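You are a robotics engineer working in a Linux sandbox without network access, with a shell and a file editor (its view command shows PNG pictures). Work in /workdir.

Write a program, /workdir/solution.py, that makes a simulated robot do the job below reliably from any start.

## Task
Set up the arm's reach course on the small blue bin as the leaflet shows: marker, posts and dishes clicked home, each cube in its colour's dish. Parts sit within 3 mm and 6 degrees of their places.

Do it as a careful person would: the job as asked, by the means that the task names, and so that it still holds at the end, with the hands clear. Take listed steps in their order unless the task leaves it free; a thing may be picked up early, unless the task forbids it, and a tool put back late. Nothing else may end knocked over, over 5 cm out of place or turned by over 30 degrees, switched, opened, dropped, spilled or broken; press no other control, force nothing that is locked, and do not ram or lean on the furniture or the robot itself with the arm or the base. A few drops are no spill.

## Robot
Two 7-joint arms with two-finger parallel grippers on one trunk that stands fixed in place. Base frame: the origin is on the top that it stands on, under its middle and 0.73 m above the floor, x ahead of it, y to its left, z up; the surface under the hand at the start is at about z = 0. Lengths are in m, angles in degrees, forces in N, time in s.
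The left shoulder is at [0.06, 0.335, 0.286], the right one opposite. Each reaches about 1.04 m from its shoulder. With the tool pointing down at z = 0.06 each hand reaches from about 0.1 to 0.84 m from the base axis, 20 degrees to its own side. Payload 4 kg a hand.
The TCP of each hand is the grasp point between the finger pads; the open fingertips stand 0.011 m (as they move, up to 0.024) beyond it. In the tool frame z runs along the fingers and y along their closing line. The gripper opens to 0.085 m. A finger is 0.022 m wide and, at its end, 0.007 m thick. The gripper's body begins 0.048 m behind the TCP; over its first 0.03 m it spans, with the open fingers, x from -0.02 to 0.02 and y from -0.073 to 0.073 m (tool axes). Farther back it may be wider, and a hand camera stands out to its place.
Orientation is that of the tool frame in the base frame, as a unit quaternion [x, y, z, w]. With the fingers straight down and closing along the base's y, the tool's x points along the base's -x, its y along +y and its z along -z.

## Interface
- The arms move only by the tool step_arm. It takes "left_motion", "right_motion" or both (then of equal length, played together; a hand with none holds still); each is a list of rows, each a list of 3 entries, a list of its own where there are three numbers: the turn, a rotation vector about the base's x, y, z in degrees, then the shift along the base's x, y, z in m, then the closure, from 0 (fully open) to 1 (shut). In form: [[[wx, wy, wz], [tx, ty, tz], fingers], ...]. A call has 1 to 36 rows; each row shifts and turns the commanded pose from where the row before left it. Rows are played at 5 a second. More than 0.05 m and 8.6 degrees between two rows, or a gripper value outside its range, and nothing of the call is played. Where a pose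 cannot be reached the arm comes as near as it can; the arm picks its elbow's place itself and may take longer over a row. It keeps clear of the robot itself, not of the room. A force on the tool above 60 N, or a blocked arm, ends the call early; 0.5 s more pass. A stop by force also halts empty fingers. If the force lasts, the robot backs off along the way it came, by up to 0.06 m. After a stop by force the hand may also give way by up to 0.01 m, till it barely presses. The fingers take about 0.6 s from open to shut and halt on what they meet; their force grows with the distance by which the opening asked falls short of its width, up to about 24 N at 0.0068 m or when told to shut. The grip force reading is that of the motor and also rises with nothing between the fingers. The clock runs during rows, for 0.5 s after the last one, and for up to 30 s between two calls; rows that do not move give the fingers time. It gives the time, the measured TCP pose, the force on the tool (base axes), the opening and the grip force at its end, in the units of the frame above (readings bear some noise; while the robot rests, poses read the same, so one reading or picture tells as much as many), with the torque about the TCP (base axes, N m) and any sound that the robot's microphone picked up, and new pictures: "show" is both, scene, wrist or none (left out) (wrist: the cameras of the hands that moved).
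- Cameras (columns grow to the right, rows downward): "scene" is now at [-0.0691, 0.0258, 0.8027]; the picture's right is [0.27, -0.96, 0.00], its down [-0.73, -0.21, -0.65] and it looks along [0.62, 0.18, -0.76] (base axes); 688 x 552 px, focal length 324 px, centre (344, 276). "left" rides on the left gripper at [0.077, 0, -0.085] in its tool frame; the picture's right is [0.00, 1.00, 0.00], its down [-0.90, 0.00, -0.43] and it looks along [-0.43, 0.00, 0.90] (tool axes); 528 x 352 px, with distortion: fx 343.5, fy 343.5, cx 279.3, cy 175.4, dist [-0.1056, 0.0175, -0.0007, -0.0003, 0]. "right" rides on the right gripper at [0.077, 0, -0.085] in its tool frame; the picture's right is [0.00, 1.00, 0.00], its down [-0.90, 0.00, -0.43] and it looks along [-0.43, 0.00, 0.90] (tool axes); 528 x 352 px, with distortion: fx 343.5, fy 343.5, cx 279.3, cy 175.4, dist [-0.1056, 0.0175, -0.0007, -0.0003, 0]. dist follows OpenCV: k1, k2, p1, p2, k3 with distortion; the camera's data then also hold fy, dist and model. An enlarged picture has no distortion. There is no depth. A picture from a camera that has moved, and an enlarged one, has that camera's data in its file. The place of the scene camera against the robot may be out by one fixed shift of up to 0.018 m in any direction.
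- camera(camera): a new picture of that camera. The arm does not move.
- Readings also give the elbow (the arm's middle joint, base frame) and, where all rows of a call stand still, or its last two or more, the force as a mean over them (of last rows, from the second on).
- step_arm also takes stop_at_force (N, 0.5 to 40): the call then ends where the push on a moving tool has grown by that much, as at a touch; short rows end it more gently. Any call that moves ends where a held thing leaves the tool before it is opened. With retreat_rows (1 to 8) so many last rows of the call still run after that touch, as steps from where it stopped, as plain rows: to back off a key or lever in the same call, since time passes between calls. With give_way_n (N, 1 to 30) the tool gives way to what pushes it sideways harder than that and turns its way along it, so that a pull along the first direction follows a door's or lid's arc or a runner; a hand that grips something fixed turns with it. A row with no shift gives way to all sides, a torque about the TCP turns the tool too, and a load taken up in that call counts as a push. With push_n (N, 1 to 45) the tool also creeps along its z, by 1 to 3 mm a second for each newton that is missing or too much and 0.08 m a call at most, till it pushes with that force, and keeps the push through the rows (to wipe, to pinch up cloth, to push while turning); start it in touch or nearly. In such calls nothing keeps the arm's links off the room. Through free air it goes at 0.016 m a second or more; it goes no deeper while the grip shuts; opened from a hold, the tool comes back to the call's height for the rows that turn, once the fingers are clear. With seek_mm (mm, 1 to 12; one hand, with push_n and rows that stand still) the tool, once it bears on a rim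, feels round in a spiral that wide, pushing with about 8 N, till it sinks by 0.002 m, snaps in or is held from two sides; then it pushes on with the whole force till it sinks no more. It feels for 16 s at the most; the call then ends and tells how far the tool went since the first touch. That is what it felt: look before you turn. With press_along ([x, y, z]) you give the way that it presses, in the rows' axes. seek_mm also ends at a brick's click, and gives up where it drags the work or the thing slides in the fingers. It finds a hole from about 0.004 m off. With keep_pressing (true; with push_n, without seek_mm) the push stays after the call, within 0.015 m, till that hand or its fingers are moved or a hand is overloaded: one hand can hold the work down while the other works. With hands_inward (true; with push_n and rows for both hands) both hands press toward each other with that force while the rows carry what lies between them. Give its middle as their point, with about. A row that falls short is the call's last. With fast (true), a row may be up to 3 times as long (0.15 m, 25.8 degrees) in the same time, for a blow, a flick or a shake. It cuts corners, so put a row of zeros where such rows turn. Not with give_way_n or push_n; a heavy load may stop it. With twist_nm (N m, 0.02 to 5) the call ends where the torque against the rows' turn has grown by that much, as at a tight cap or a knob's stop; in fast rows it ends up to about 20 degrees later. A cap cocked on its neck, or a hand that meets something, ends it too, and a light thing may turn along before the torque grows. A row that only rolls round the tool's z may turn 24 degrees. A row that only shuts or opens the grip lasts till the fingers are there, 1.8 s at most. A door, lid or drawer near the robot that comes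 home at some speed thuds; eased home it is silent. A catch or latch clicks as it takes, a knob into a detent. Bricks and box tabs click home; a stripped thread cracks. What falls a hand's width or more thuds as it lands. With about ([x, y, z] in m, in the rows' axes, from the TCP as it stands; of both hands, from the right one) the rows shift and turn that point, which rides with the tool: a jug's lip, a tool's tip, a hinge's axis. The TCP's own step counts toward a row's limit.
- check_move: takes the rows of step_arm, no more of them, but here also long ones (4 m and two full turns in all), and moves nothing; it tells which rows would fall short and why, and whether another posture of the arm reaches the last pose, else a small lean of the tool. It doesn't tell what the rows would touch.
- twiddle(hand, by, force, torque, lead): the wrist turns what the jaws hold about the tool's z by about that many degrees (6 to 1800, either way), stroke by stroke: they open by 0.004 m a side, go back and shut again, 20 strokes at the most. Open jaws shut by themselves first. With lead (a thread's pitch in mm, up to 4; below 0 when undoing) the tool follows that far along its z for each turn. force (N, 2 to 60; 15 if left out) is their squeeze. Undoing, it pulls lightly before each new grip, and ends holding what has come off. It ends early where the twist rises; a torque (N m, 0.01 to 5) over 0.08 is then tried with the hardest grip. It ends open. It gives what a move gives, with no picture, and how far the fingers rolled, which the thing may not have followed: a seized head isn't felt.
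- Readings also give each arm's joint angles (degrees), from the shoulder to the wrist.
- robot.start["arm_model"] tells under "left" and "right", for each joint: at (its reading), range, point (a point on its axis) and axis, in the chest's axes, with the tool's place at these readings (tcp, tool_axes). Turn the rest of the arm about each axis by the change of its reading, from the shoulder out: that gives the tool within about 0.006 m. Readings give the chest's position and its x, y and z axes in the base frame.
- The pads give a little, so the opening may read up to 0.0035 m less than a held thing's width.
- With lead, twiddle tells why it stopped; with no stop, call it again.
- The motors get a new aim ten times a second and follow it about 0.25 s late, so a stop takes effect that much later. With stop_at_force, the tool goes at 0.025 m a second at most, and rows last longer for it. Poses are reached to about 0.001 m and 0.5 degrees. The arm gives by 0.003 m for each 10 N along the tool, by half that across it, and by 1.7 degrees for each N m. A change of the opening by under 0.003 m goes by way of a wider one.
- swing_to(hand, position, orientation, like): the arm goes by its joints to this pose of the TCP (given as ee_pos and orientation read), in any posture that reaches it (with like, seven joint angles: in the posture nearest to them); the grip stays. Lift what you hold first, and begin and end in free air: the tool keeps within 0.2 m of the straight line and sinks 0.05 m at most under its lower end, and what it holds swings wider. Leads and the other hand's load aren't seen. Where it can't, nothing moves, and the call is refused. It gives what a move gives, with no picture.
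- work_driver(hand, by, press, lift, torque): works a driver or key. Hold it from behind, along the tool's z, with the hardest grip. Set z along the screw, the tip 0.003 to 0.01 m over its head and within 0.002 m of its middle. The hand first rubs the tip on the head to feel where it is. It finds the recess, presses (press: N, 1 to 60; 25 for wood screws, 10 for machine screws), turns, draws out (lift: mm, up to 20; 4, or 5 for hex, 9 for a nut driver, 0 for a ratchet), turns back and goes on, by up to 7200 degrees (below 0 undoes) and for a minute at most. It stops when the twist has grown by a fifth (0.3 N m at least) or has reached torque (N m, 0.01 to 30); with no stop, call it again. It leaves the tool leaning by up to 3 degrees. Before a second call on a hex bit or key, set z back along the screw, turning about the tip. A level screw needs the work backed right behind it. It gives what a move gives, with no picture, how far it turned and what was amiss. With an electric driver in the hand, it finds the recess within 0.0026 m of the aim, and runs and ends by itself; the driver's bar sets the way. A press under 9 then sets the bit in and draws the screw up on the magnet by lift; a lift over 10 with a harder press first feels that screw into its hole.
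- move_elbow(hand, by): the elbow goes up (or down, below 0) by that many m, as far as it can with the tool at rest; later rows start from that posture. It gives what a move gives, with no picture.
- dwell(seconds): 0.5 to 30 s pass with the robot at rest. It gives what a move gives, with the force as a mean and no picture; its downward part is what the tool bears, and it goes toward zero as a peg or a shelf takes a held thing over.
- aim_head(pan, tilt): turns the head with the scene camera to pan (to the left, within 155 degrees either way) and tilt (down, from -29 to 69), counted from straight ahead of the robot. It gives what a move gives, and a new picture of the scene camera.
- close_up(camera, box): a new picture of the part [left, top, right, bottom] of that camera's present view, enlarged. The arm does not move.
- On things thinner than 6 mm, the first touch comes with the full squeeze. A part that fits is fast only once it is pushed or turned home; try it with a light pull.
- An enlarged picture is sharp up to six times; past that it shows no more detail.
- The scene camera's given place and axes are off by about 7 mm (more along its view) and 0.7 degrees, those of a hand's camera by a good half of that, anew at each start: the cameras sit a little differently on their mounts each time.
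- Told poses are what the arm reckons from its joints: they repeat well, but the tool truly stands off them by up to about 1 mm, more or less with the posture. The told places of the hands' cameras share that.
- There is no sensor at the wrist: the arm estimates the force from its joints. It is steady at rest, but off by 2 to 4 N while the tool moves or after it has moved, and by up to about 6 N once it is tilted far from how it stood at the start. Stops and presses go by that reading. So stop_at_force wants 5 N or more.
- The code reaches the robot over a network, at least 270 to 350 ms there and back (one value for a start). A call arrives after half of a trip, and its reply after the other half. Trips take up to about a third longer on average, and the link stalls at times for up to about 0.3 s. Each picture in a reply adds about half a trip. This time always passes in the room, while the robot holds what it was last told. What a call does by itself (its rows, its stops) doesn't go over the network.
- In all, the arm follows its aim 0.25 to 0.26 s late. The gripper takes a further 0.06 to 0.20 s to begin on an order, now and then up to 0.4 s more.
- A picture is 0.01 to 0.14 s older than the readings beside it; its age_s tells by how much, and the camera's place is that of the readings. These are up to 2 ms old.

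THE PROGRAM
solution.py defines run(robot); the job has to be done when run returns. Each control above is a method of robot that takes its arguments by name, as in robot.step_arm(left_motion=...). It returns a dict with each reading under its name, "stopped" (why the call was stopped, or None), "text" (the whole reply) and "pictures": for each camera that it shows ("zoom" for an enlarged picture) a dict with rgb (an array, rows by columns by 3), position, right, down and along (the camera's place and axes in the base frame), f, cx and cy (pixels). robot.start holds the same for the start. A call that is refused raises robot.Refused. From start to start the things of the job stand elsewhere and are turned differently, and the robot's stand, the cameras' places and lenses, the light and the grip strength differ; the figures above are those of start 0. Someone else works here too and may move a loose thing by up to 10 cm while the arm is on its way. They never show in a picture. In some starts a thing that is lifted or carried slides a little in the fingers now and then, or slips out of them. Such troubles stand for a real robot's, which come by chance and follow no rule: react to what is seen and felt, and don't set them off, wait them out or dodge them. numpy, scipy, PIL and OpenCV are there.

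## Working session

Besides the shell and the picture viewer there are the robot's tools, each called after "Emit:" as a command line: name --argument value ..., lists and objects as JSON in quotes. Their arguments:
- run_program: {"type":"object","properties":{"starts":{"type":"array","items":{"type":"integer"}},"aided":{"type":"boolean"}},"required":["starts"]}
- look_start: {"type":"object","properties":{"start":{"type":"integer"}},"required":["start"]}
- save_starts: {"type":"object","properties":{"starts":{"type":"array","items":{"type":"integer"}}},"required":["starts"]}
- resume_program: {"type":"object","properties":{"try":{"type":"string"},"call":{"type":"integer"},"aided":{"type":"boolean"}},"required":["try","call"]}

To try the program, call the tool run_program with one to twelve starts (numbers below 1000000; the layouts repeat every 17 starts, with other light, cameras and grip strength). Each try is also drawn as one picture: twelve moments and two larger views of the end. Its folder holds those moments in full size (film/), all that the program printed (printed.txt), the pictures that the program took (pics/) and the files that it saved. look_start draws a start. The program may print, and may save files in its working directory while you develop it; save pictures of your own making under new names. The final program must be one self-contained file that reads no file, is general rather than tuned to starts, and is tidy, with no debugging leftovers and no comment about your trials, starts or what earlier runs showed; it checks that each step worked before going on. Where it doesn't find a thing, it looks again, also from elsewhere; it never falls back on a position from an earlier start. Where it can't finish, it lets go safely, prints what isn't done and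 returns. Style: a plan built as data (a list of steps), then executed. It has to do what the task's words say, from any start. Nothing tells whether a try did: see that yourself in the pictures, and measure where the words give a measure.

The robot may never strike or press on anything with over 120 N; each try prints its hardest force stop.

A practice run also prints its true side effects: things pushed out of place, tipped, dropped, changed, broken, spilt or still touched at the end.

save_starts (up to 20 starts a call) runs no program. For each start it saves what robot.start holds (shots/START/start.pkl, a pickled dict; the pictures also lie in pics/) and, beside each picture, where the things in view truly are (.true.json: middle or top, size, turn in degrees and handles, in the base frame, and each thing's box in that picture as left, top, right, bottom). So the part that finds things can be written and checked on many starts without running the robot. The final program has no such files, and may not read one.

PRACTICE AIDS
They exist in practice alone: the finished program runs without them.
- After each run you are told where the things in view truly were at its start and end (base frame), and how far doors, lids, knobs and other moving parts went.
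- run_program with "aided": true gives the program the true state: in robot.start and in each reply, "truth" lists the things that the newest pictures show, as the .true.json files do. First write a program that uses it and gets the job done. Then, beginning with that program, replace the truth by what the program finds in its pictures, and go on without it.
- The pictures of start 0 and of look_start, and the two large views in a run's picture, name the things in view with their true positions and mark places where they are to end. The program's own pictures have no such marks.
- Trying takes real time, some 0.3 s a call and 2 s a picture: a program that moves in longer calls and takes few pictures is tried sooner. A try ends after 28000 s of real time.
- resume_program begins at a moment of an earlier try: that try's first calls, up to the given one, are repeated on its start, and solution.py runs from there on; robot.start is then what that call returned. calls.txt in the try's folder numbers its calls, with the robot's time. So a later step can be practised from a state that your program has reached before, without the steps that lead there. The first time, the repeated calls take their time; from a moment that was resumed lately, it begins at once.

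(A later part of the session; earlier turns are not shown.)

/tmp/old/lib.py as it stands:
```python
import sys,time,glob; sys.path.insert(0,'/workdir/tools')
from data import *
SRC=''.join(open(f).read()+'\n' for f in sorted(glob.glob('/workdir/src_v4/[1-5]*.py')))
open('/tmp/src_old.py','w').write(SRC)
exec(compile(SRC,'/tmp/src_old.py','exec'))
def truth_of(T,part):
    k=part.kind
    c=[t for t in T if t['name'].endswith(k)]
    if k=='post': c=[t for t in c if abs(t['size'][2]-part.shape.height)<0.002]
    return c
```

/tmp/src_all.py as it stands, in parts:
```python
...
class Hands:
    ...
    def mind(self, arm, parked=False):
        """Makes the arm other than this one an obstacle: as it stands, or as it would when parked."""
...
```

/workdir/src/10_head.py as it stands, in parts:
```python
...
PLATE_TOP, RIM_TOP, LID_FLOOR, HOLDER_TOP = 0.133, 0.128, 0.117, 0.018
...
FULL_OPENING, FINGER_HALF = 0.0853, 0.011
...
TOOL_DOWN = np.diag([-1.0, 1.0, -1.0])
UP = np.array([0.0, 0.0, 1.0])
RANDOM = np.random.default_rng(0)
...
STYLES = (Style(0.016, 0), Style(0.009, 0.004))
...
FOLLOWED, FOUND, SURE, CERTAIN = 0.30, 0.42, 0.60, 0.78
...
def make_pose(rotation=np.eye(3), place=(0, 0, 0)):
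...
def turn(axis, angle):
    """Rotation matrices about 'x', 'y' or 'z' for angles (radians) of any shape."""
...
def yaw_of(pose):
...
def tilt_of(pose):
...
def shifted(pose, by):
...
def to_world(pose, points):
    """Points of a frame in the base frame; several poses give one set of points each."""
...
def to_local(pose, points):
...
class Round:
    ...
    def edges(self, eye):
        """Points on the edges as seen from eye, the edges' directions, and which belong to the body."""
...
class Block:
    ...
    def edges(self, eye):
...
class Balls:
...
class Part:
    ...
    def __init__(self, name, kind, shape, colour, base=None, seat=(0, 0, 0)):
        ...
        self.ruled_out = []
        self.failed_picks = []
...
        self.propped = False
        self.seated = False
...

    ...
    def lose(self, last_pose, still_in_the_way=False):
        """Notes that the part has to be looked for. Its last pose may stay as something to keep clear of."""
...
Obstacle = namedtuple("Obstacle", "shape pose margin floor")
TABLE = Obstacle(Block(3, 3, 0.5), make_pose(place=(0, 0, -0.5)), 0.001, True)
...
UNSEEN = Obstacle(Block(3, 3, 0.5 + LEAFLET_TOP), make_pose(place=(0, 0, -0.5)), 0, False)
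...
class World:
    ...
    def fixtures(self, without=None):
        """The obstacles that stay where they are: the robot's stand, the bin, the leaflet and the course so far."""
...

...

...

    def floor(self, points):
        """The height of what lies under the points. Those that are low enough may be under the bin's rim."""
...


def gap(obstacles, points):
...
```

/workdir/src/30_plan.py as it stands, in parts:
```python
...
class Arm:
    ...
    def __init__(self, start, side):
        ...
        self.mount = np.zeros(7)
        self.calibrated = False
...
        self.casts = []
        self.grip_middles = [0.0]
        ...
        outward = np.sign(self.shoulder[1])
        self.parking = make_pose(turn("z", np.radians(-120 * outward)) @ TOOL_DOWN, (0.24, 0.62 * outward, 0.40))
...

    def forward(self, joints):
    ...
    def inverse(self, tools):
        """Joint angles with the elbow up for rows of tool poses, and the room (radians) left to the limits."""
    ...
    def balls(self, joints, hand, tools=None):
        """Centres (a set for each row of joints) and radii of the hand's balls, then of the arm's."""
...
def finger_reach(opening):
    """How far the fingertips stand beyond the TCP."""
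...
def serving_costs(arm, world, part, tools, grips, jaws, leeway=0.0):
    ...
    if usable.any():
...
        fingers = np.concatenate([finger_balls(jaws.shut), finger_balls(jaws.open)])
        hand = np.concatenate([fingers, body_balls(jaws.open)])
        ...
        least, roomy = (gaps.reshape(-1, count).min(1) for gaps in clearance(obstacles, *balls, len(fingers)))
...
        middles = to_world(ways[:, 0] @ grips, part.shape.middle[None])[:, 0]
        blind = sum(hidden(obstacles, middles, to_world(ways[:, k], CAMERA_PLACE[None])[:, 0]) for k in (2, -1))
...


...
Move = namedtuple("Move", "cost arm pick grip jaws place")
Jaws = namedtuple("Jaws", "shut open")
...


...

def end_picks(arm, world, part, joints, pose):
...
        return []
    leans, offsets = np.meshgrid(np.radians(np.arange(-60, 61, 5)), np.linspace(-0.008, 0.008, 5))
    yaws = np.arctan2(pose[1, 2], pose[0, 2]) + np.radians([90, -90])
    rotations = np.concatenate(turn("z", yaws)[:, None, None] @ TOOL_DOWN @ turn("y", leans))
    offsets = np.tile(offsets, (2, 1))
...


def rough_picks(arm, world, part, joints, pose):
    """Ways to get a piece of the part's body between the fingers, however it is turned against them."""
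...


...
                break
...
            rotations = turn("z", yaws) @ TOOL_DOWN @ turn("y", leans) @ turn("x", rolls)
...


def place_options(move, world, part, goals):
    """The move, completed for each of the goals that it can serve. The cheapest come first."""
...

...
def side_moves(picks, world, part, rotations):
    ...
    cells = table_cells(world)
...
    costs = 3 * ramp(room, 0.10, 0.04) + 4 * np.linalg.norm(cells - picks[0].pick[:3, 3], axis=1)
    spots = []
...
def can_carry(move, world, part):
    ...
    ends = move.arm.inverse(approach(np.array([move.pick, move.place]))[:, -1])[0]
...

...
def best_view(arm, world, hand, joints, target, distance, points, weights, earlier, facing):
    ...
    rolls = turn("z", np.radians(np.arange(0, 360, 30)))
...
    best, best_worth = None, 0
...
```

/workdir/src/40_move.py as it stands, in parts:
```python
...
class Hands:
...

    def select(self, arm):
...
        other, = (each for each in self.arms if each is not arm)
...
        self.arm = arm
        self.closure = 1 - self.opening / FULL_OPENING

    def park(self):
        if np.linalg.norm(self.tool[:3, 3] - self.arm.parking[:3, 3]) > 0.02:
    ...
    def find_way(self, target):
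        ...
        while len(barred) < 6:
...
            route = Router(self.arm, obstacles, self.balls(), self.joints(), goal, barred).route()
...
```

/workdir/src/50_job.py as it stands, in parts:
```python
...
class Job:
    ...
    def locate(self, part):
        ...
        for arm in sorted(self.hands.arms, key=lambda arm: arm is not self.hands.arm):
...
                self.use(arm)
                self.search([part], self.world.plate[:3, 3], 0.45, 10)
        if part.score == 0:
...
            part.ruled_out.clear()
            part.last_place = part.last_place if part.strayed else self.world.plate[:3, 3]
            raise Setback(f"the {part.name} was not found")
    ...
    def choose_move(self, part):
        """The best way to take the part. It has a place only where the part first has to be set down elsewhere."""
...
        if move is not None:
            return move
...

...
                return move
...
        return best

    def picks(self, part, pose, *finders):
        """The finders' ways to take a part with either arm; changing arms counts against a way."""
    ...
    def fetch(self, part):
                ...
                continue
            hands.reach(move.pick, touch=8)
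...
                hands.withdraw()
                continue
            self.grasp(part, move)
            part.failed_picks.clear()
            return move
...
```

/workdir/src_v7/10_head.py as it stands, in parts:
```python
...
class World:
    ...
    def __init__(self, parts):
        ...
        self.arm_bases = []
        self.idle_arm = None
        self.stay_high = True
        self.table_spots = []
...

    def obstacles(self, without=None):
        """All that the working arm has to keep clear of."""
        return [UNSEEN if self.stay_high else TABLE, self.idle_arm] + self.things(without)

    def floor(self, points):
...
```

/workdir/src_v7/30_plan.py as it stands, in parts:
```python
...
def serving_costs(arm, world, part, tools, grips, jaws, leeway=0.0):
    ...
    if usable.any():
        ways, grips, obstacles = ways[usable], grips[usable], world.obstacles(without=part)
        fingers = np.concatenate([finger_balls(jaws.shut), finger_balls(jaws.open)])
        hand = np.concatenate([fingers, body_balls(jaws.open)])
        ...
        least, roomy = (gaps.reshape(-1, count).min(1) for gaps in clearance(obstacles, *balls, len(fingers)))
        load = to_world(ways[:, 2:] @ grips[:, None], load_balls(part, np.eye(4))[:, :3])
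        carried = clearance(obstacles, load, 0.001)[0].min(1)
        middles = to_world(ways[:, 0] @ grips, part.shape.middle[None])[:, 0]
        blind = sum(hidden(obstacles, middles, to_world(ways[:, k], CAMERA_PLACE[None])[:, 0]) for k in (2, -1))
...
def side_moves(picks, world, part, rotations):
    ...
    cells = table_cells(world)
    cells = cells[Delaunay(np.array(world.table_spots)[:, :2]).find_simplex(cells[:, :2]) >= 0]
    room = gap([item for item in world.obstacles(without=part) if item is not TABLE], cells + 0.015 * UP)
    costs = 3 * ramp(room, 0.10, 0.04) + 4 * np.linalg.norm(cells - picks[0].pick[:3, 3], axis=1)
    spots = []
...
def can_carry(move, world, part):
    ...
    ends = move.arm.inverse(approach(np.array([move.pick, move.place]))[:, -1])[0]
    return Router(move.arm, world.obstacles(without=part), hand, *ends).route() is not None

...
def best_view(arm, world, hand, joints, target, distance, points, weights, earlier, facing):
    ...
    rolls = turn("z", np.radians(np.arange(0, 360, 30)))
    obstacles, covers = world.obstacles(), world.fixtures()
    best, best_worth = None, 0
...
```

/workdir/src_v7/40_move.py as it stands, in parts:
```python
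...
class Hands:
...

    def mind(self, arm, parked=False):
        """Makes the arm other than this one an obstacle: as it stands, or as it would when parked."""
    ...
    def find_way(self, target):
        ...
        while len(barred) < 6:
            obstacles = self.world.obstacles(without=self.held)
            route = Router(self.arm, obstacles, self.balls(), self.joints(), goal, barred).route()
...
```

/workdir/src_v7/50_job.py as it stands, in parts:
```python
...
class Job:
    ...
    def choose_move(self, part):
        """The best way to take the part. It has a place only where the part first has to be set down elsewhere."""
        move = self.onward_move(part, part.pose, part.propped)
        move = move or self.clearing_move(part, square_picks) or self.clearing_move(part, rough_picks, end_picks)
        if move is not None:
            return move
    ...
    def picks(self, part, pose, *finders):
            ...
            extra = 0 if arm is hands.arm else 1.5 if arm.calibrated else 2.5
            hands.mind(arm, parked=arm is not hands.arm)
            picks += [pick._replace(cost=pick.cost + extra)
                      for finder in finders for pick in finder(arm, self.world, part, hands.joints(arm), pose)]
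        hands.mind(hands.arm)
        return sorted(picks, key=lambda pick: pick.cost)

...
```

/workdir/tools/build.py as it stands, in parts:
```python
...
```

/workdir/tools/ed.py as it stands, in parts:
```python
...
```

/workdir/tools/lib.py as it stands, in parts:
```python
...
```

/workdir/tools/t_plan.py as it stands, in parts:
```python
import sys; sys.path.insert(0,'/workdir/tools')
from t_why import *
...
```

```bash
cd /workdir && cat > /tmp/e1.py <<'E'
import sys; sys.path.insert(0,'/workdir/tools')
from ed import *
# 1. each arm knows the other as an obstacle
sub(H,'''        self.idle_arm = None
''','')
sub(H,'''    def obstacles(self, without=None):
        """All that the working arm has to keep clear of."""
        return [UNSEEN if self.stay_high else TABLE, self.idle_arm] + self.things(without)
''','''    def obstacles(self, arm, without=None):
        """All that an arm has to keep clear of."""
        return [UNSEEN if self.stay_high else TABLE, arm.other_arm] + self.things(without)
''')
sub(P,'''        self.calibrated = False
''','''        self.calibrated = False
        self.other_arm = None
''')
sub(P,"world.obstacles(without=part)\n        fingers","world.obstacles(arm, without=part)\n        fingers")
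sub(P,"Router(move.arm, world.obstacles(without=part), hand","Router(move.arm, world.obstacles(move.arm, without=part), hand")
sub(P,"world.obstacles(), world.fixtures()","world.obstacles(arm), world.fixtures()")
sub(M,"self.world.obstacles(without=self.held)","self.world.obstacles(self.arm, without=self.held)")
span(M,"    def mind(self","    def park(self",'''    def select(self, arm):
        """Makes this the working arm. It keeps clear of the other as that stands, the other of it as parked."""
        other, = (each for each in self.arms if each is not arm)
        for mover, idle, joints in ((arm, other, self.joints(other)[None]), (other, arm, arm.parked)):
            centres, radii = idle.balls(joints, body_balls(FULL_OPENING)[::2])
            mover.other_arm = Obstacle(Balls(centres[0], radii), np.eye(4), 0.02, False)
        self.arm = arm
        self.closure = 1 - self.opening / FULL_OPENING

''')
sub(P,'''(0.24, 0.62 * outward, 0.40))
''','''(0.24, 0.62 * outward, 0.40))
        self.parked = self.inverse(self.parking[None])[0]
''')
sub(J,'''            hands.mind(arm, parked=arm is not hands.arm)
''','')
sub(J,'''        hands.mind(hands.arm)
''','')
# 2. lift check relative to the resting pose
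sub(P,'''        load = to_world(ways[:, 2:] @ grips[:, None], load_balls(part, np.eye(4))[:, :3])
        carried = clearance(obstacles, load, 0.001)[0].min(1)
''','''        load = to_world(ways @ grips[:, None], load_balls(part, np.eye(4))[:, :3])
        resting = clearance([item for item in obstacles if not item.floor], load[:, 0], 0.001)[0]
        carried = clearance(obstacles, load[:, 2:], 0.001)[0].min(1) - np.minimum(resting, 0) if jaws != SHUT else 1
''')
sub(P,'''Jaws = namedtuple("Jaws", "shut open")
''','''Jaws = namedtuple("Jaws", "shut open")
SHUT = Jaws(0, 0)
''')
# 3. end picks by the whole length only
span(P,"def end_picks(","def rough_picks(",'''def end_picks(arm, world, part, joints, pose):
    """Ways to take a short lying post by its ends. They need no room at its sides."""
    length = part.shape.height
    if part.kind != "post" or abs(pose[2, 2]) > 0.2 or length > FULL_OPENING - 0.006:
        return []
    leans, offsets = np.meshgrid(np.radians(np.arange(-60, 61, 5)), np.linspace(-0.008, 0.008, 5))
    yaws = np.arctan2(pose[1, 2], pose[0, 2]) + np.radians([90, -90])
    rotations = np.concatenate(turn("z", yaws)[:, None, None] @ TOOL_DOWN @ turn("y", leans))
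    offsets = np.tile(offsets, (2, 1))
    middle, reach = to_world(pose, length / 2 * UP), finger_reach(length)
    places = middle + offsets[..., None] * rotations[..., 0] - (reach - 0.005) * rotations[..., 2]
    tools = off_floor(make_pose(rotations, places), world.floor(middle), length, reach)
    return best_picks(arm, world, part, joints, tools, np.linalg.inv(tools) @ pose, 100 * np.abs(offsets),
                      jaws_for(length, 0.012), leeway=0.002)


''')
# 4. shoves
sub(P,'''def place_options(''','''def shoves(arm, world, part, joints, pose):
    """Ways to push the part along the level with shut fingers. A lying post is pushed lengthwise or rolled."""
    middle, reach = to_world(pose, part.shape.middle), finger_reach(0)
    outline, floor = to_world(pose, part.shape.edges(UP)[0]), world.floor(middle)
    walls = [item for item in world.things(without=part) if not item.floor or item.shape is world.holder.shape]
    bearings = np.radians(np.arange(0, 360, 90 if part.kind == "post" and abs(pose[2, 2]) < 0.5 else 30))
    for way in turn("z", np.arctan2(pose[1, 2], pose[0, 2]) + bearings)[:, :, 0]:
        for length in (0.03, 0.07):
            path = np.linspace(0, length, 8)[:, None] * way
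            gaps = gap(walls, outline + path[:, None]).min(1)
            if gaps.min() < min(gaps[0], 0) - 0.004 or not world.on_known_table(middle + path[-1]):
                break
            yaws, leans, rolls = RANDOM.uniform(-1, 1, (3, 300, 1)) * np.array([np.pi, 1.05, 0.6])[:, None, None]
            rotations = turn("z", yaws) @ TOOL_DOWN @ turn("y", leans) @ turn("x", rolls)
            behind = middle + (((outline - middle) @ way).min() - 0.016) * way
            tools = off_floor(make_pose(rotations, behind - (reach - 0.002) * rotations[..., 2]), floor, 0.014, reach)
            grips, costs, travel = np.linalg.inv(tools) @ pose, 3 * np.abs(rolls), (length + 0.008) * way
            for share in (1, 0.33, 0.67):
                left = np.isfinite(costs)
                if left.any():
                    further = shifted(tools[left], share * travel)
                    costs[left] += serving_costs(arm, world, part, further, grips[left], SHUT, 0.001)[0] / 3
            for move in best_picks(arm, world, part, joints, tools, grips, costs, SHUT, leeway=0.001):
                yield move._replace(place=shifted(move.pick, travel))


def place_options(''')
sub(P,'''    cells = cells[Delaunay(np.array(world.table_spots)[:, :2]).find_simplex(cells[:, :2]) >= 0]
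    room = gap([item for item in world.obstacles(without=part) if item is not TABLE], cells + 0.015 * UP)
''','''    cells = cells[world.on_known_table(cells)]
    room = gap(world.things(without=part), cells + 0.015 * UP)
''')
sub(H,'''    def floor(self, points):''','''    def on_known_table(self, points):
        """Whether the points lie among spots where something has been seen to stand."""
        return Delaunay(np.array(self.table_spots)[:, :2]).find_simplex(points[..., :2]) >= 0

    def floor(self, points):''')
sub(J,'''        move = self.onward_move(part, part.pose, part.propped)
        move = move or self.clearing_move(part, square_picks) or self.clearing_move(part, rough_picks, end_picks)
''','''        move = (self.onward_move(part, part.pose, part.propped) or self.clearing_move(part, square_picks)
                or self.clearing_move(part, rough_picks, end_picks) or self.shoving_move(part))
''')
sub(J,'''    def picks(self, part''','''    def shoving_move(self, part):
        """A push that leaves the part where it can be gripped, or else in more room than it has now; or None."""
        things = self.world.things(without=part)
        best, best_room = None, gap(things, part.middle + 0.1 * UP)
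        for move in self.picks(part, part.pose, shoves) if part.score > SURE else ():
            pose = move.place @ move.grip
            if self.picks(part, pose, square_picks):
                return move
            room = gap(things, to_world(pose, part.shape.middle) + 0.1 * UP)
            best, best_room = (move, room) if room > best_room else (best, best_room)
        return best

    def picks(self, part''')
sub(J,'''            hands.reach(move.pick, touch=8)
            self.grasp(part, move)
''','''            hands.reach(move.pick, touch=8)
            if move.jaws == SHUT:
                hands.glide(move.place, touch=8)
                part.lose(hands.tool @ move.grip, still_in_the_way=True)
                hands.withdraw()
                continue
            self.grasp(part, move)
''')
# 5. searches in vain
sub(H,'''        self.failed_picks = []
''','''        self.failed_picks = []
        self.vain_searches = 0
''')
sub(J,'''            if part.score == 0:
                self.use(arm)
''','''            if part.score == 0 and part.vain_searches < 4:
                self.use(arm)
''')
sub(J,'''            part.ruled_out.clear()
''','''            part.vain_searches += 1
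            part.ruled_out.clear()
''')
E
python3 /tmp/e1.py && grep -n "obstacles(" src/*.py tools/t_plan.py tools/t_why.py tools/t_alley.py tools/t_drop.py | grep -v "def " ; sed -i 's/W.obstacles(),/W.obstacles(m.arm),/; s/W.obstacles(p)/W.obstacles(m.arm,p)/' tools/t_plan.py; grep -n "select\|mind" src/*.py
```

```text
src/30_plan.py:230:        ways, grips, obstacles = ways[usable], grips[usable], world.obstacles(arm, without=part)
src/30_plan.py:426:    return Router(move.arm, world.obstacles(move.arm, without=part), hand, *ends).route() is not None
src/30_plan.py:444:    obstacles, covers = world.obstacles(arm), world.fixtures()
src/40_move.py:115:            obstacles = self.world.obstacles(self.arm, without=self.held)
tools/t_plan.py:16:            r1=Router(m.arm,W.obstacles(),hand,H.joints(),q1).route()
tools/t_plan.py:19:            r2=Router(m.arm,W.obstacles(p),np.concatenate([hand,load_balls(p,m.grip)]),q1,q2).route()
tools/t_why.py:32:        m=cv2.resize(np.uint8(gap(W.obstacles()[1:],pts)<0),None,fx=2,fy=2,interpolation=0)>0
src/40_move.py:56:    def select(self, arm):
src/50_job.py:20:            hands.select(parked)
src/50_job.py:26:                    hands.select(hands.arms[0])
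src/50_job.py:64:            self.hands.select(arm)
```

```bash
cd /workdir && cat > /tmp/w1.py <<'E'
import sys,time; sys.path.insert(0,'/workdir/tools')
from lk import *
def show(J,p):
    W=J.world; t0=time.time()
    W.table_spots += [*to_world(W.plate, [(x * 0.08, y * 0.14, 0) for x in (-1, 1) for y in (-1, 1)]), *(arm.shoulder for arm in J.hands.arms),W.holder.middle]
    try:
        m=J.choose_move(p); e=m.place@m.grip if m.place is not None else None
        o='%s cost %.1f jaws %s tilt %d'%(m.arm.side,m.cost,np.round(m.jaws,3),180-tilt_of(m.pick))
        if m.jaws==SHUT: o+=' SHOVE to %s pickable %d'%(to_local(W.plate,to_world(e,p.shape.middle))[:2].round(3),len(J.picks(p,e,square_picks)))
    except Setback as e: o='!! '+str(e)
    print('   ',o,'%.0fs'%(time.time()-t0),flush=True)
for run,name,ns in eval(sys.argv[1]):
  for n in ns:
    J,d=restore(run,n); W=J.world; p=W.parts[name]
    if p.pose is None: print(n,'nopose'); continue
    loc=np.linalg.inv(W.plate)@p.pose; p.score=max(p.score,0.8)
    print(run,n,to_local(W.plate,p.middle).round(3),'axis',np.degrees(np.arctan2(loc[1,2],loc[0,2])).round(),end='')
    show(J,p)
E
(OMP_NUM_THREADS=1 python3 /tmp/w1.py "[('017_start56','pink post',(60,63,66,72,80))]" > /tmp/o1.txt 2>&1 &
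OMP_NUM_THREADS=1 python3 /tmp/w1.py "[('017_start57','pink post',(66,67,68)),('017_start56','pink dish',(170,172))]" > /tmp/o2.txt 2>&1; wait); cat /tmp/o1.txt /tmp/o2.txt
```

```text
017_start56 60 [-0.103  0.118 -0.126] axis 80.0    right cost 13.4 jaws [0.015 0.085] tilt 40 4s
017_start56 63 [-0.086  0.156 -0.126] axis 79.0    right cost 12.5 jaws [0.015 0.085] tilt 55 4s
017_start56 66 [-0.074  0.173 -0.126] axis -106.0    left cost 8.7 jaws [0 0] tilt 37 SHOVE to [-0.11   0.183] pickable 2 5s
017_start56 72 [-0.062  0.178 -0.126] axis 66.0    right cost 4.8 jaws [0 0] tilt 40 SHOVE to [-0.134  0.21 ] pickable 0 5s
017_start56 80 [-0.042  0.172 -0.126] axis -145.0    !! the pink post cannot be reached 5s
017_start57 66 [-0.126  0.011 -0.126] axis 6.0    left cost 8.8 jaws [0.015 0.027] tilt 50 5s
017_start57 67 [-0.13   0.011 -0.126] axis -174.0    right cost 9.2 jaws [0.015 0.027] tilt 49 5s
017_start57 68 [-0.124  0.012 -0.126] axis 6.0    right cost 9.4 jaws [0.015 0.027] tilt 53 5s
017_start56 170 [ 0.114 -0.147 -0.128] axis -45.0    !! the pink dish cannot be reached 2s
017_start56 172 [ 0.115 -0.148 -0.128] axis -45.0    !! the pink dish cannot be reached 2s
```

```bash
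cd /workdir && cat > /tmp/e2.py <<'E'
import sys; sys.path.insert(0,'/workdir/tools')
from ed import *
sub(J,'''                or self.clearing_move(part, rough_picks, end_picks) or self.shoving_move(part))
''','''                or self.clearing_move(part, rough_picks, end_picks))
        if move is None or (move.cost > 11 and move.jaws.open > move.jaws.shut + STYLES[0].spare):
            move = self.shoving_move(part) or move
''')
E
python3 /tmp/e2.py; cat tools/x_drop.py; cat > tools/x_alley.py <<'E'

_rng = np.random.default_rng()
def _toss(job, part):
    hands, world = job.hands, job.world
    H = world.holder.pose
    side = np.sign(to_local(H, world.plate[:3, 3])[0])
    for _ in range(30):
        spot = to_world(H, (side * _rng.uniform(0.02, 0.035), _rng.uniform(-0.11, 0.11), HOLDER_TOP + 0.012))
        hands.withdraw() if _ == 0 else None
        moves = place_options(hands.present_move(), world, part, spun(part, make_pose(place=spot)))
        if moves: break
    else:
        job.recover(); return
    hands.travel(approach(moves[0].place)[-1]); hands.glide(approach(moves[0].place)[2], moves[0].place)
    pose = hands.tool @ hands.grip; hands.held = None
    hands.set_opening(0.05); hands.withdraw(); part.lose(pose); part.failed_picks.clear()
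    _log("!! TOSSED", part.name, to_local(world.plate, spot).round(3))
def run(robot):
    job = Job(robot); P = job.world.parts
    for step in build_plan(P)[:3]: execute(job, step)
    for name, rounds in (("pink post", 4), ("orange post", 2), ("green post", 1)):
        part = P[name]
        for k in range(rounds + 1):
            t0 = job.hands.state["t"]
            ok = execute(job, Step("take " + name, Job.take, (part,), 6, False))
            _log("!! RESULT", name, k, ok, round(job.hands.state["t"] - t0))
            print(name, k, ok, round(job.hands.state["t"] - t0))
            if not ok: break
            if k < rounds: execute(job, Step("toss", _toss, (part,), 1, False))
            else: execute(job, Step("seat", Job.seat, (part,), 1, False)); part.home = part.seated
    job.park()
E
OMP_NUM_THREADS=1 python3 - <<'E'
import sys; sys.path.insert(0,'/workdir/tools')
from t_why import *
for s in range(17):
    J,k=setup(s); W=J.world
    print(s,None if W.holder.pose is None else (to_local(W.plate,W.holder.pose[:3,3])[:2].round(3),np.degrees(yaw_of(W.holder.pose)-yaw_of(W.plate)).round()),end=' | ')
E
python3 tools/build.py 40 none tools/x_alley.py
```

```text
# ---- stress: drop parts soon after they are lifted
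_DR = np.random.default_rng(int(_time.time() * 1000) % 100000); _dropped = set()
DROP_P = {"marker": 0.7, "post": 0.6, "dish": 0.7, "cube": 0.3}
@_wrap(Hands, "withdraw")
def _(old, self):
    old(self); part = self.held
    if part is None or part.name in _dropped or part.seated: return
    _dropped.add(part.name)
    if _DR.random() > DROP_P[part.kind]: return
    a = _DR.uniform(0, 2 * np.pi); ax = _DR.uniform(0, 2 * np.pi); w = _DR.uniform(0, 7)
    row = lambda c, k=1: [[k * w * np.cos(ax), k * w * np.sin(ax), 0], [k * 0.012 * np.cos(a), k * 0.012 * np.sin(a), 0.015 if k == 1 else 0], c]
    rows = [row(1), row(1), row(0.1), row(0.1), row(0.1, 0), row(0.1, 0), row(0.1, -1), row(0.1, -1), row(1, -1), row(1, -1)] + [row(1, 0)] * 4
    r = self.robot.step_arm(**{self.arm.side + "_motion": rows}); _J["calls"] += 1
    _log("!! DROP", part.name, r.get("heard"), r.get("stopped"))
    self.state = {**self.state, **r}; self.closure = 1.0
    self.step(self.still())
0 (array([-0.182,  0.067]), np.float64(-5.0)) | 1 (array([-0.175, -0.044]), np.float64(1.0)) | 2 None | 3 None | 4 None | 5 None | 6 (array([-0.2  , -0.002]), np.float64(-3.0)) | 7 (array([-0.151,  0.013]), np.float64(0.0)) | 8 (array([-0.258, -0.019]), np.float64(15.0)) | 9 (array([-0.181,  0.051]), np.float64(-2.0)) | 10 (array([-0.181, -0.014]), np.float64(-6.0)) | 11 (array([-0.182,  0.07 ]), np.float64(-10.0)) | 12 (array([-0.159,  0.053]), np.float64(-3.0)) | 13 (array([-0.204,  0.012]), np.float64(2.0)) | 14 (array([-0.177,  0.1  ]), np.float64(-8.0)) | 15 (array([-0.209, -0.013]), np.float64(0.0)) | 16 (array([-0.162, -0.059]), np.float64(-6.0)) | 2284 lines
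```

Emit:
run_program --starts '[58,26,64,67]' --aided true

```text
start 58: the program ran to its end; ended at 1250 s after 464 calls; force stops 0; side effects: none; picture: runs/019_start58/film.png
truly, at the start (base frame, m): target cube middle [0.81, 0.404, 0.016], turned -122.0 degrees; target cube middle [0.575, 0.669, 0.016], turned -175.0 degrees; target cube middle [0.635, 0.57, 0.016], turned -28.0 degrees; start marker middle [0.193, 0.17, 0.015], turned -177.0 degrees; target post middle [0.329, 0.433, 0.025], turned -43.0 degrees; target dish middle [0.715, 0.342, 0.012], turned 52.0 degrees; target post middle [0.447, 0.16, 0.038], turned 45.0 degrees; target dish middle [0.813, 0.294, 0.012], turned -13.0 degrees; target post middle [0.324, 0.283, 0.045], turned 45.0 degrees; target dish middle [0.658, 0.474, 0.012], turned 140.0 degrees; target post middle [0.406, 0.201, 0.052], turned 45.0 degrees; target dish middle [0.539, 0.56, 0.012], turned -47.0 degrees; peg plate middle [0.522, 0.298, 0.125], turned 45.0 degrees; small bin lid middle [0.52, 0.3, 0.119], turned 45.0 degrees; course leaflet middle [0.251, 0.605, 0.133], turned 59.0 degrees
truly, at the end (base frame, m): target cube middle [0.81, 0.404, 0.016], turned -122.0 degrees; target cube middle [0.575, 0.669, 0.016], turned -175.0 degrees; target cube middle [0.635, 0.57, 0.016], turned -28.0 degrees; start marker middle [0.193, 0.17, 0.015], turned -177.0 degrees; target post middle [0.329, 0.433, 0.025], turned -43.0 degrees; target dish middle [0.715, 0.342, 0.012], turned 52.0 degrees; target post middle [0.569, 0.343, 0.153], turned 98.0 degrees; target dish middle [0.813, 0.294, 0.012], turned -13.0 degrees; target post middle [0.473, 0.314, 0.16], turned 63.0 degrees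; target dish middle [0.658, 0.474, 0.012], turned 140.0 degrees; target post middle [0.473, 0.378, 0.167], turned -32.0 degrees; target dish middle [0.539, 0.56, 0.012], turned -47.0 degrees; course leaflet middle [0.251, 0.605, 0.133], turned 59.0 degrees
pink post 0 True 21
pink post 1 True 20
pink post 2 True 21
take pink post: what the fingers took is not the pink post
take pink post: the pink post was not found
pink post 3 True 385
pink post 4 True 34
orange post 0 True 15
take orange post: the orange post was not where it had been seen
orange post 1 True 182
orange post 2 True 142
green post 0 True 15
green post 1 True 127

start 26: the program ran to its end; ended at 962 s after 378 calls; force stops 0; side effects: none; picture: runs/019_start26/film.png
truly, at the start (base frame, m): target cube middle [0.612, 0.618, 0.016], turned 42.0 degrees; target cube middle [0.555, 0.562, 0.016], turned 54.0 degrees; target cube middle [0.868, 0.376, 0.016], turned 16.0 degrees; target cube middle [0.496, 0.53, 0.016], turned 26.0 degrees; start marker middle [0.528, 0.055, 0.015], turned -120.0 degrees; target post middle [0.371, 0.072, 0.025], turned -110.0 degrees; target dish middle [0.75, 0.473, 0.012], turned 44.0 degrees; target post middle [0.432, 0.129, 0.038], turned 43.0 degrees; target dish middle [0.824, 0.308, 0.012], turned -107.0 degrees; target post middle [0.314, 0.257, 0.045], turned 43.0 degrees; target dish middle [0.655, 0.437, 0.012], turned -16.0 degrees; target post middle [0.393, 0.171, 0.052], turned 43.0 degrees; target dish middle [0.73, 0.365, 0.012], turned 149.0 degrees; peg plate middle [0.557, 0.263, 0.125], turned 45.0 degrees; small bin lid middle [0.555, 0.265, 0.119], turned 45.0 degrees; post holder middle [0.393, 0.171,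 0.009], turned 43.0 degrees
truly, at the end (base frame, m): target cube middle [0.612, 0.618, 0.016], turned 42.0 degrees; target cube middle [0.555, 0.562, 0.016], turned 54.0 degrees; target cube middle [0.868, 0.376, 0.016], turned 16.0 degrees; target cube middle [0.496, 0.53, 0.016], turned 26.0 degrees; start marker middle [0.528, 0.055, 0.015], turned -120.0 degrees; target post middle [0.371, 0.072, 0.025], turned -110.0 degrees; target dish middle [0.75, 0.473, 0.012], turned 44.0 degrees; target post middle [0.586, 0.297, 0.154], turned 101.0 degrees; target dish middle [0.824, 0.308, 0.012], turned -107.0 degrees; target post middle [0.49, 0.266, 0.16], turned -159.0 degrees; target dish middle [0.655, 0.437, 0.012], turned -16.0 degrees; target post middle [0.49, 0.331, 0.167], turned 163.0 degrees; target dish middle [0.73, 0.365, 0.012], turned 149.0 degrees; course leaflet middle [0.232, 0.575, 0.133], turned 28.0 degrees
pink post 0 True 18
take pink post: the pink post slipped out of the fingers
pink post 1 True 198
pink post 2 True 20
take pink post: the pink post slipped out of the fingers
take pink post: the pink post slipped out of the fingers
pink post 3 True 237
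pink post 4 True 92
orange post 0 True 19
orange post 1 True 91
orange post 2 True 20
green post 0 True 13
green post 1 True 18

start 64: the program ran to its end; ended at 1445 s after 535 calls; force stops 0; side effects: none; picture: runs/019_start64/film.png
truly, at the start (base frame, m): target cube middle [0.71, 0.541, 0.016], turned -86.0 degrees; target cube middle [0.573, 0.558, 0.016], turned 31.0 degrees; start marker middle [0.373, -0.007, 0.015], turned -109.0 degrees; target post middle [0.436, 0.185, 0.025], turned -81.0 degrees; target dish middle [0.879, 0.39, 0.012], turned 116.0 degrees; target post middle [0.482, 0.052, 0.038], turned 47.0 degrees; target dish middle [0.72, 0.433, 0.012], turned 58.0 degrees; target post middle [0.355, 0.171, 0.045], turned 47.0 degrees; target dish middle [0.473, 0.432, 0.012], turned -165.0 degrees; target post middle [0.439, 0.092, 0.052], turned 47.0 degrees; target dish middle [0.661, 0.486, 0.012], turned -148.0 degrees; post holder middle [0.439, 0.092, 0.009], turned 47.0 degrees; peg plate middle [0.592, 0.228, 0.125], turned 45.0 degrees; small bin lid middle [0.59, 0.23, 0.119], turned 45.0 degrees; course leaflet middle [0.381, 0.566, 0.133], turned 44.0 degrees; small bin middle [0.59, 0.23, 0.063], turned 45.0 degrees
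truly, at the end (base frame, m): target cube middle [0.71, 0.541, 0.016], turned -86.0 degrees; target cube middle [0.573, 0.558, 0.016], turned 31.0 degrees; start marker middle [0.373, -0.007, 0.015], turned -109.0 degrees; target post middle [0.447, 0.133, 0.007], turned 69.0 degrees; target dish middle [0.879, 0.39, 0.012], turned 116.0 degrees; target post middle [0.625, 0.258, 0.153], turned -50.0 degrees; target dish middle [0.72, 0.433, 0.012], turned 58.0 degrees; target post middle [0.528, 0.227, 0.16], turned -56.0 degrees; target dish middle [0.473, 0.432, 0.012], turned -165.0 degrees; target post middle [0.528, 0.292, 0.167], turned -98.0 degrees; target dish middle [0.661, 0.486, 0.012], turned -148.0 degrees; course leaflet middle [0.381, 0.566, 0.133], turned 44.0 degrees
pink post 0 True 18
take pink post: the pink post was not where it had been seen
take pink post: the pink post was not where it had been seen
pink post 1 True 300
pink post 2 True 114
take pink post: the pink post was not where it had been seen
take pink post: the pink post was not where it had been seen
pink post 3 True 357
take pink post: the pink post cannot be reached
pink post 4 True 156
orange post 0 True 16
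orange post 1 True 20
orange post 2 True 104
green post 0 True 15
green post 1 True 86

start 67: the program ran to its end; ended at 1014 s after 367 calls; force stops 0; side effects: none; picture: runs/019_start67/film.png
truly, at the start (base frame, m): target cube middle [0.676, 0.341, 0.016], turned 126.0 degrees; target cube middle [0.662, 0.506, 0.016], turned 48.0 degrees; target cube middle [0.822, 0.415, 0.016], turned -5.0 degrees; target cube middle [0.709, 0.46, 0.016], turned -124.0 degrees; start marker middle [0.749, 0.22, 0.015], turned -16.0 degrees; target post middle [0.255, 0.287, 0.025], turned 160.0 degrees; target dish middle [0.61, 0.447, 0.012], turned 35.0 degrees; target post middle [0.486, 0.097, 0.038], turned 39.0 degrees; target dish middle [0.754, 0.367, 0.012], turned -54.0 degrees; target post middle [0.376, 0.232, 0.045], turned 39.0 degrees; target dish middle [0.543, 0.557, 0.012], turned 31.0 degrees; target post middle [0.45, 0.142, 0.052], turned 39.0 degrees; target dish middle [0.67, 0.589, 0.012], turned -29.0 degrees; peg plate middle [0.522, 0.298, 0.125], turned 45.0 degrees; small bin lid middle [0.52, 0.3, 0.119], turned 45.0 degrees; small bin middle [0.52, 0.3, 0.063], turned 45.0 degrees
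truly, at the end (base frame, m): target cube middle [0.662, 0.506, 0.016], turned 48.0 degrees; target cube middle [0.822, 0.415, 0.016], turned -5.0 degrees; target cube middle [0.709, 0.46, 0.016], turned -124.0 degrees; target post middle [0.255, 0.287, 0.025], turned 160.0 degrees; target post middle [0.564, 0.341, 0.153], turned 58.0 degrees; target dish middle [0.754, 0.367, 0.012], turned -54.0 degrees; target post middle [0.47, 0.304, 0.16], turned 124.0 degrees; target dish middle [0.543, 0.557, 0.012], turned 31.0 degrees; target post middle [0.465, 0.369, 0.167], turned -8.0 degrees; target dish middle [0.67, 0.589, 0.012], turned -29.0 degrees; course leaflet middle [0.204, 0.591, 0.133], turned 46.0 degrees
pink post 0 True 23
pink post 1 True 295
pink post 2 True 124
pink post 3 True 23
toss: the pink post slipped out of the fingers
pink post 4 True 21
orange post 0 True 14
take orange post: the hand was stopped on its way
orange post 1 True 172
orange post 2 True 22
green post 0 True 15
green post 1 True 38
```

```bash
cd /workdir && cat > tools/platemove.py <<'E'
import sys,pickle,glob,numpy as np
for run in sorted(glob.glob(f'/workdir/runs/{sys.argv[1]}*')):
  print(run[-11:]); prev={}
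  for f in sorted(glob.glob(run+'/look*.pkl')):
    d=pickle.load(open(f,'rb'))
    for t in d['truth'] or []:
        if t['name'] in('peg plate','post holder','course leaflet'):
            c=np.array([*t['centre'][:2],t['yaw']/1000])
            if t['name'] not in prev or np.abs(c-prev[t['name']][0]).max()>0.0025:
                print('   ',t['name'],c[:2],t['yaw'],'between looks',prev.get(t['name'],(0,'-'))[1],f[-7:-4]); prev[t['name']]=[c,0]
            prev[t['name']][1]=f[-7:-4]
E
python3 tools/platemove.py 019; grep -v "   plate\|   sits\|   base\|   pushed\|noted\|parts" runs/019_start58/log.txt | sed -n 18,200p | cut -c1-170 | grep -v "^ *[0-9.]*   look" | head -120
```

```text
019_start26
    peg plate [0.557 0.263] 45.0 between looks - 001
    course leaflet [0.232 0.575] 28.0 between looks - 001
    post holder [0.393 0.171] 43.0 between looks - 008
    post holder [0.383 0.16 ] 38.0 between looks 013 014
    post holder [0.378 0.156] 36.0 between looks 021 022
    post holder [0.36  0.135] 48.0 between looks 036 037
019_start58
    peg plate [0.522 0.298] 45.0 between looks - 001
    course leaflet [0.251 0.605] 59.0 between looks - 001
    post holder [0.406 0.201] 45.0 between looks - 001
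    peg plate [0.538 0.311] 44.0 between looks 103 104
019_start64
    course leaflet [0.381 0.566] 44.0 between looks - 001
    peg plate [0.592 0.228] 45.0 between looks - 002
    post holder [0.439 0.092] 47.0 between looks - 004
    peg plate [0.595 0.224] 45.0 between looks 091 092
019_start67
    peg plate [0.522 0.298] 45.0 between looks - 001
    course leaflet [0.204 0.591] 46.0 between looks - 001
    post holder [0.45  0.142] 39.0 between looks - 006
    peg plate [0.533 0.302] 47.0 between looks 037 038
    peg plate [0.536 0.304] 48.0 between looks 059 060
 105.2    aim ok s0.90 at[0.408, 0.2, 0.052] err[1.8, -0.6, 0.0] tilt0.0/0 moved [1.1, 0.2, 0.0]
 110.3    aim ok s0.90 at[0.407, 0.199, 0.052] err[1.1, -1.8, 0.0] tilt0.0/0 moved [-0.7, -1.1, 0.0]
 114.9    closed 0.0148 35.7 [0.2, -0.1, 0.6]
 114.9 !! RESULT pink post 0 True 21
 114.9 == toss #37 cpu28
 125.7    LOST pink post score0.90
 125.7 !! TOSSED pink post [-0.129 -0.03  -0.103]
 125.7 == take pink post #42 cpu28
 128.7  move pink post left lean-20 cost2.3 spare16  cpu30
 136.9    aim ok s0.87 at[0.451, 0.187, 0.064] err[0.9, -1.2, 0.0] tilt0.0/0 moved [0.4, -1.1, 12.0]
 141.4    aim ok s0.87 at[0.451, 0.186, 0.064] err[0.9, -1.6, 0.0] tilt0.0/0 moved [0.0, -0.4, 0.0]
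 145.7    closed 0.0148 35.8 [-0.8, 0.1, 0.7]
 145.7 !! RESULT pink post 1 True 20
 145.7 == toss #52 cpu31
 157.3    LOST pink post score0.87
 157.3 !! TOSSED pink post [-0.129  0.104 -0.103]
 157.3 == take pink post #57 cpu31
 160.9  move pink post left lean0 cost3.5 spare16  cpu34
 169.3    aim ok s0.87 at[0.356, 0.282, 0.064] err[0.9, -0.9, 0.0] tilt0.0/0 moved [-0.4, -0.6, 12.0]
 174.0    aim ok s0.87 at[0.355, 0.282, 0.064] err[0.5, -0.9, 0.0] tilt0.0/0 moved [-0.4, 0.1, 0.0]
 178.5    closed 0.0148 36.0 [-0.8, -0.5, 0.6]
 178.5 !! RESULT pink post 2 True 21
 178.5 == toss #67 cpu36
 200.9    LOST pink post score0.87
 200.9 !! TOSSED pink post [-0.129 -0.049 -0.103]
 200.9 == take pink post #74 cpu36
 204.7  move pink post left lean-20 cost3.7 spare16  cpu40
 216.3    aim ok s0.73 at[0.47, 0.179, 0.046] err[5.8, 5.5, -18.0] tilt0.0/0 moved [-1.5, 0.5, 0.0]
 222.2    aim ok s0.73 at[0.468, 0.177, 0.046] err[3.9, 2.9, -18.0] tilt0.0/0 moved [-1.9, -2.5, 0.0]
 227.3    closed 0.0148 35.5 [0.1, -0.8, 1.1]
 227.3 !! SETBACK what the fingers took is not the pink post
 375.9 calibrated right [-0.6, 2.8, 0.9] [ 0.3  -0.05 -0.24] sag 0.3 plate [0.5189 0.3002 0.133 ] 44.98
 426.8 !! SETBACK the pink post was not found
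 437.7  move pink post right lean20 cost9.2 spare16  cpu84
 452.7    aim ok s0.85 at[0.463, 0.174, 0.052] err[-1.3, -0.3, -12.0] tilt0.0/0 moved [-1.5, -6.8, 6.0]
 457.6    aim REPLAN s0.66 at[0.453, 0.167, 0.05] err[4.8, 7.3, 12.3] tilt13.4/0 moved [-9.7, -6.2, -1.7]
 462.0  move pink post right lean30 cost2.8 spare16 SIDE [0.3  0.13 0.07] tilt 13->0 propped cpu89
 467.0    aim ok s0.83 at[0.457, 0.171, 0.05] err[-6.7, -3.5, -13.8] tilt7.4/0 moved [4.4, 3.1, -0.1]
 472.5    aim REPLAN s0.95 at[0.458, 0.17, 0.061] err[-5.7, -4.0, -3.1] tilt8.7/0 moved [1.1, -0.5, 10.7]
 475.2  move pink post right lean29 cost5.7 spare12 SIDE [0.34 0.05 0.09] tilt 9->9 propped cpu112
 501.6    aim ok s0.96 at[0.463, 0.174, 0.065] err[-1.0, -0.1, 0.9] tilt0.3/0 moved [4.6, 3.8, 4.0]
 506.4    aim ok s0.99 at[0.463, 0.174, 0.064] err[-1.1, -0.3, 0.2] tilt0.3/0 moved [-0.2, -0.2, -0.7]
 510.5    closed 0.0151 36.3 [0.3, 0.2, 2.9]
 527.8  move pink post right lean30 cost1.2 spare16  cpu114
 532.5    aim REPLAN s0.80 at[0.373, 0.018, 0.008] err[-1.2, 0.0, -0.5] tilt90.0/90 moved [24.3, -28.5, -39.7]
 532.5  move pink post right lean70 cost2.7 spare16 SIDE [0.37 0.01 0.06] tilt 90->0 cpu116
 539.7    aim ok s0.84 at[0.373, 0.017, 0.008] err[-0.7, -0.5, -0.5] tilt90.0/90 moved [0.5, -0.5, 0.0]
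 544.6    aim ok s0.84 at[0.373, 0.019, 0.008] err[-1.2, 0.5, -0.5] tilt90.0/90 moved [-0.6, 1.0, 0.0]
 548.7    closed 0.0148 35.5 [-0.1, 0.7, 1.7]
 570.0  move pink post right lean30 cost1.1 spare16  cpu118
 576.9    aim ok s0.97 at[0.392, 0.002, 0.046] err[-1.2, -0.6, -0.0] tilt0.0/0 moved [0.3, -0.9, 0.0]
 581.7    aim ok s0.97 at[0.392, 0.002, 0.046] err[-1.0, -0.5, -0.0] tilt0.0/0 moved [0.1, 0.1, 0.0]
 585.8    closed 0.0148 35.8 [1.8, 0.9, 2.5]
 585.8 !! RESULT pink post 3 True 385
 585.8 == toss #208 cpu119
 599.6    LOST pink post score0.97
 599.6 !! TOSSED pink post [-0.129 -0.043 -0.103]
 599.6 == take pink post #213 cpu119
 602.9  move pink post left lean-10 cost5.4 spare16  cpu121
 619.5    aim REPLAN s0.89 at[0.461, 0.181, 0.058] err[3.2, 2.5, -6.0] tilt0.0/0 moved [3.7, 3.0, 12.0]
 619.5  move pink post left lean-10 cost2.9 spare16  cpu123
 624.7    aim ok s0.89 at[0.462, 0.181, 0.058] err[3.9, 1.5, -6.0] tilt0.0/0 moved [0.7, -0.9, 0.0]
 629.7    aim ok s0.89 at[0.46, 0.179, 0.058] err[1.9, -0.3, -6.0] tilt0.0/0 moved [-2.0, -1.9, 0.0]
 634.0    closed 0.0148 36.5 [-0.1, 0.1, 0.5]
 634.0 !! RESULT pink post 4 True 34
 634.0 == seat #228 cpu124
 661.3 == take orange post #241 cpu125
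 661.3  move orange post left lean-30 cost1.3 spare16  cpu126
 667.3    aim ok s0.92 at[0.326, 0.282, 0.045] err[1.9, -0.5, 0.0] tilt0.0/0 moved [1.9, 0.9, 0.0]
 672.2    aim ok s0.92 at[0.326, 0.282, 0.045] err[2.1, -0.8, 0.0] tilt0.0/0 moved [0.2, -0.2, 0.0]
 676.5    closed 0.0148 35.7 [0.0, -0.3, -0.2]
 676.5 !! RESULT orange post 0 True 15
 676.5 == toss #249 cpu127
 687.6    LOST orange post score0.92
 687.6 !! TOSSED orange post [-0.129  0.106 -0.103]
 687.6 == take orange post #254 cpu127
 691.7  move orange post right lean20 cost2.6 spare16  cpu129
 707.5    aim ok s0.83 at[0.351, 0.285, 0.057] err[-1.5, -0.1, -0.0] tilt0.0/0 moved [-3.1, -0.3, 12.0]
 712.0    aim REPLAN s0.66 at[0.343, 0.279, 0.043] err[-10.0, -5.6, -14.0] tilt13.5/0 moved [-8.3, -5.4, -14.0]
 716.3  move orange post right lean30 cost1.0 spare16 SIDE [0.3  0.09 0.06] tilt 14->0 propped cpu133
 720.8    aim REPLAN s0.75 at[0.351, 0.285, 0.045] err[-1.7, 0.1, -12.0] tilt0.0/0 moved [8.1, 5.5, 2.0]
 720.8  move orange post right lean20 cost0.5 spare16  cpu135
 725.3    aim ok s0.81 at[0.352, 0.285, 0.057] err[-1.1, -0.1, -0.0] tilt0.0/0 moved [0.5, -0.2, 12.0]
 729.8    aim REPLAN s0.67 at[0.346, 0.277, 0.048] err[-6.5, -7.8, -9.1] tilt13.8/0 moved [-5.2, -7.5, -9.2]
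 734.0  move orange post right lean30 cost0.9 spare16 SIDE [0.3  0.09 0.06] tilt 14->0 propped cpu139
 738.9    aim REPLAN s0.88 at[0.352, 0.284, 0.045] err[-1.4, -0.5, -12.0] tilt0.0/0 moved [4.9, 7.1, -2.8]
 738.9  move orange post right lean20 cost0.5 spare16  cpu141
 743.6    aim ok s0.88 at[0.352, 0.285, 0.057] err[-1.2, 0.0, -0.0] tilt0.0/0 moved [0.2, 0.5, 12.0]
 748.1    aim REPLAN s0.65 at[0.343, 0.279, 0.045] err[-9.9, -6.1, -12.2] tilt14.5/0 moved [-8.4, -6.0, -12.2]
 752.3 !! SETBACK the orange post was not where it had been seen
 756.2  move orange post right lean30 cost0.9 spare16 SIDE [0.3  0.09 0.06] tilt 15->0 propped cpu145
 761.9    aim ok s0.75 at[0.347, 0.283, 0.045] err[-6.3, -2.4, -12.1] tilt7.5/0 moved [3.5, 3.6, 0.1]
 766.9    aim REPLAN s0.93 at[0.347, 0.283, 0.052] err[-6.3, -2.4, -4.9] tilt9.5/0 moved [-0.0, 0.1, 7.2]
 770.3  move orange post right lean30 cost1.1 spare16 SIDE [0.3  0.09 0.06] tilt 9->0 propped cpu148
 774.8    aim ok s0.93 at[0.349, 0.285, 0.053] err[-3.7, 0.1, -4.0] tilt3.8/0 moved [2.5, 2.4, 0.9]
 779.8    aim ok s0.94 at[0.349, 0.284, 0.053] err[-4.4, -0.7, -3.7] tilt5.7/0 moved [-0.6, -0.7, 0.3]
 783.8    closed 0.0148 35.9 [0.5, 0.0, 1.4]
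 803.3  move orange post right lean20 cost0.7 spare16  cpu150
 807.8    aim REPLAN s0.76 at[0.275, 0.084, 0.008] err[-1.7, -0.0, -0.5] tilt90.0/90 moved [-32.4, -4.4, -32.5]
 807.8  move orange post right lean70 cost2.6 spare16 SIDE [0.31 0.06 0.05] tilt 90->0 cpu151
```

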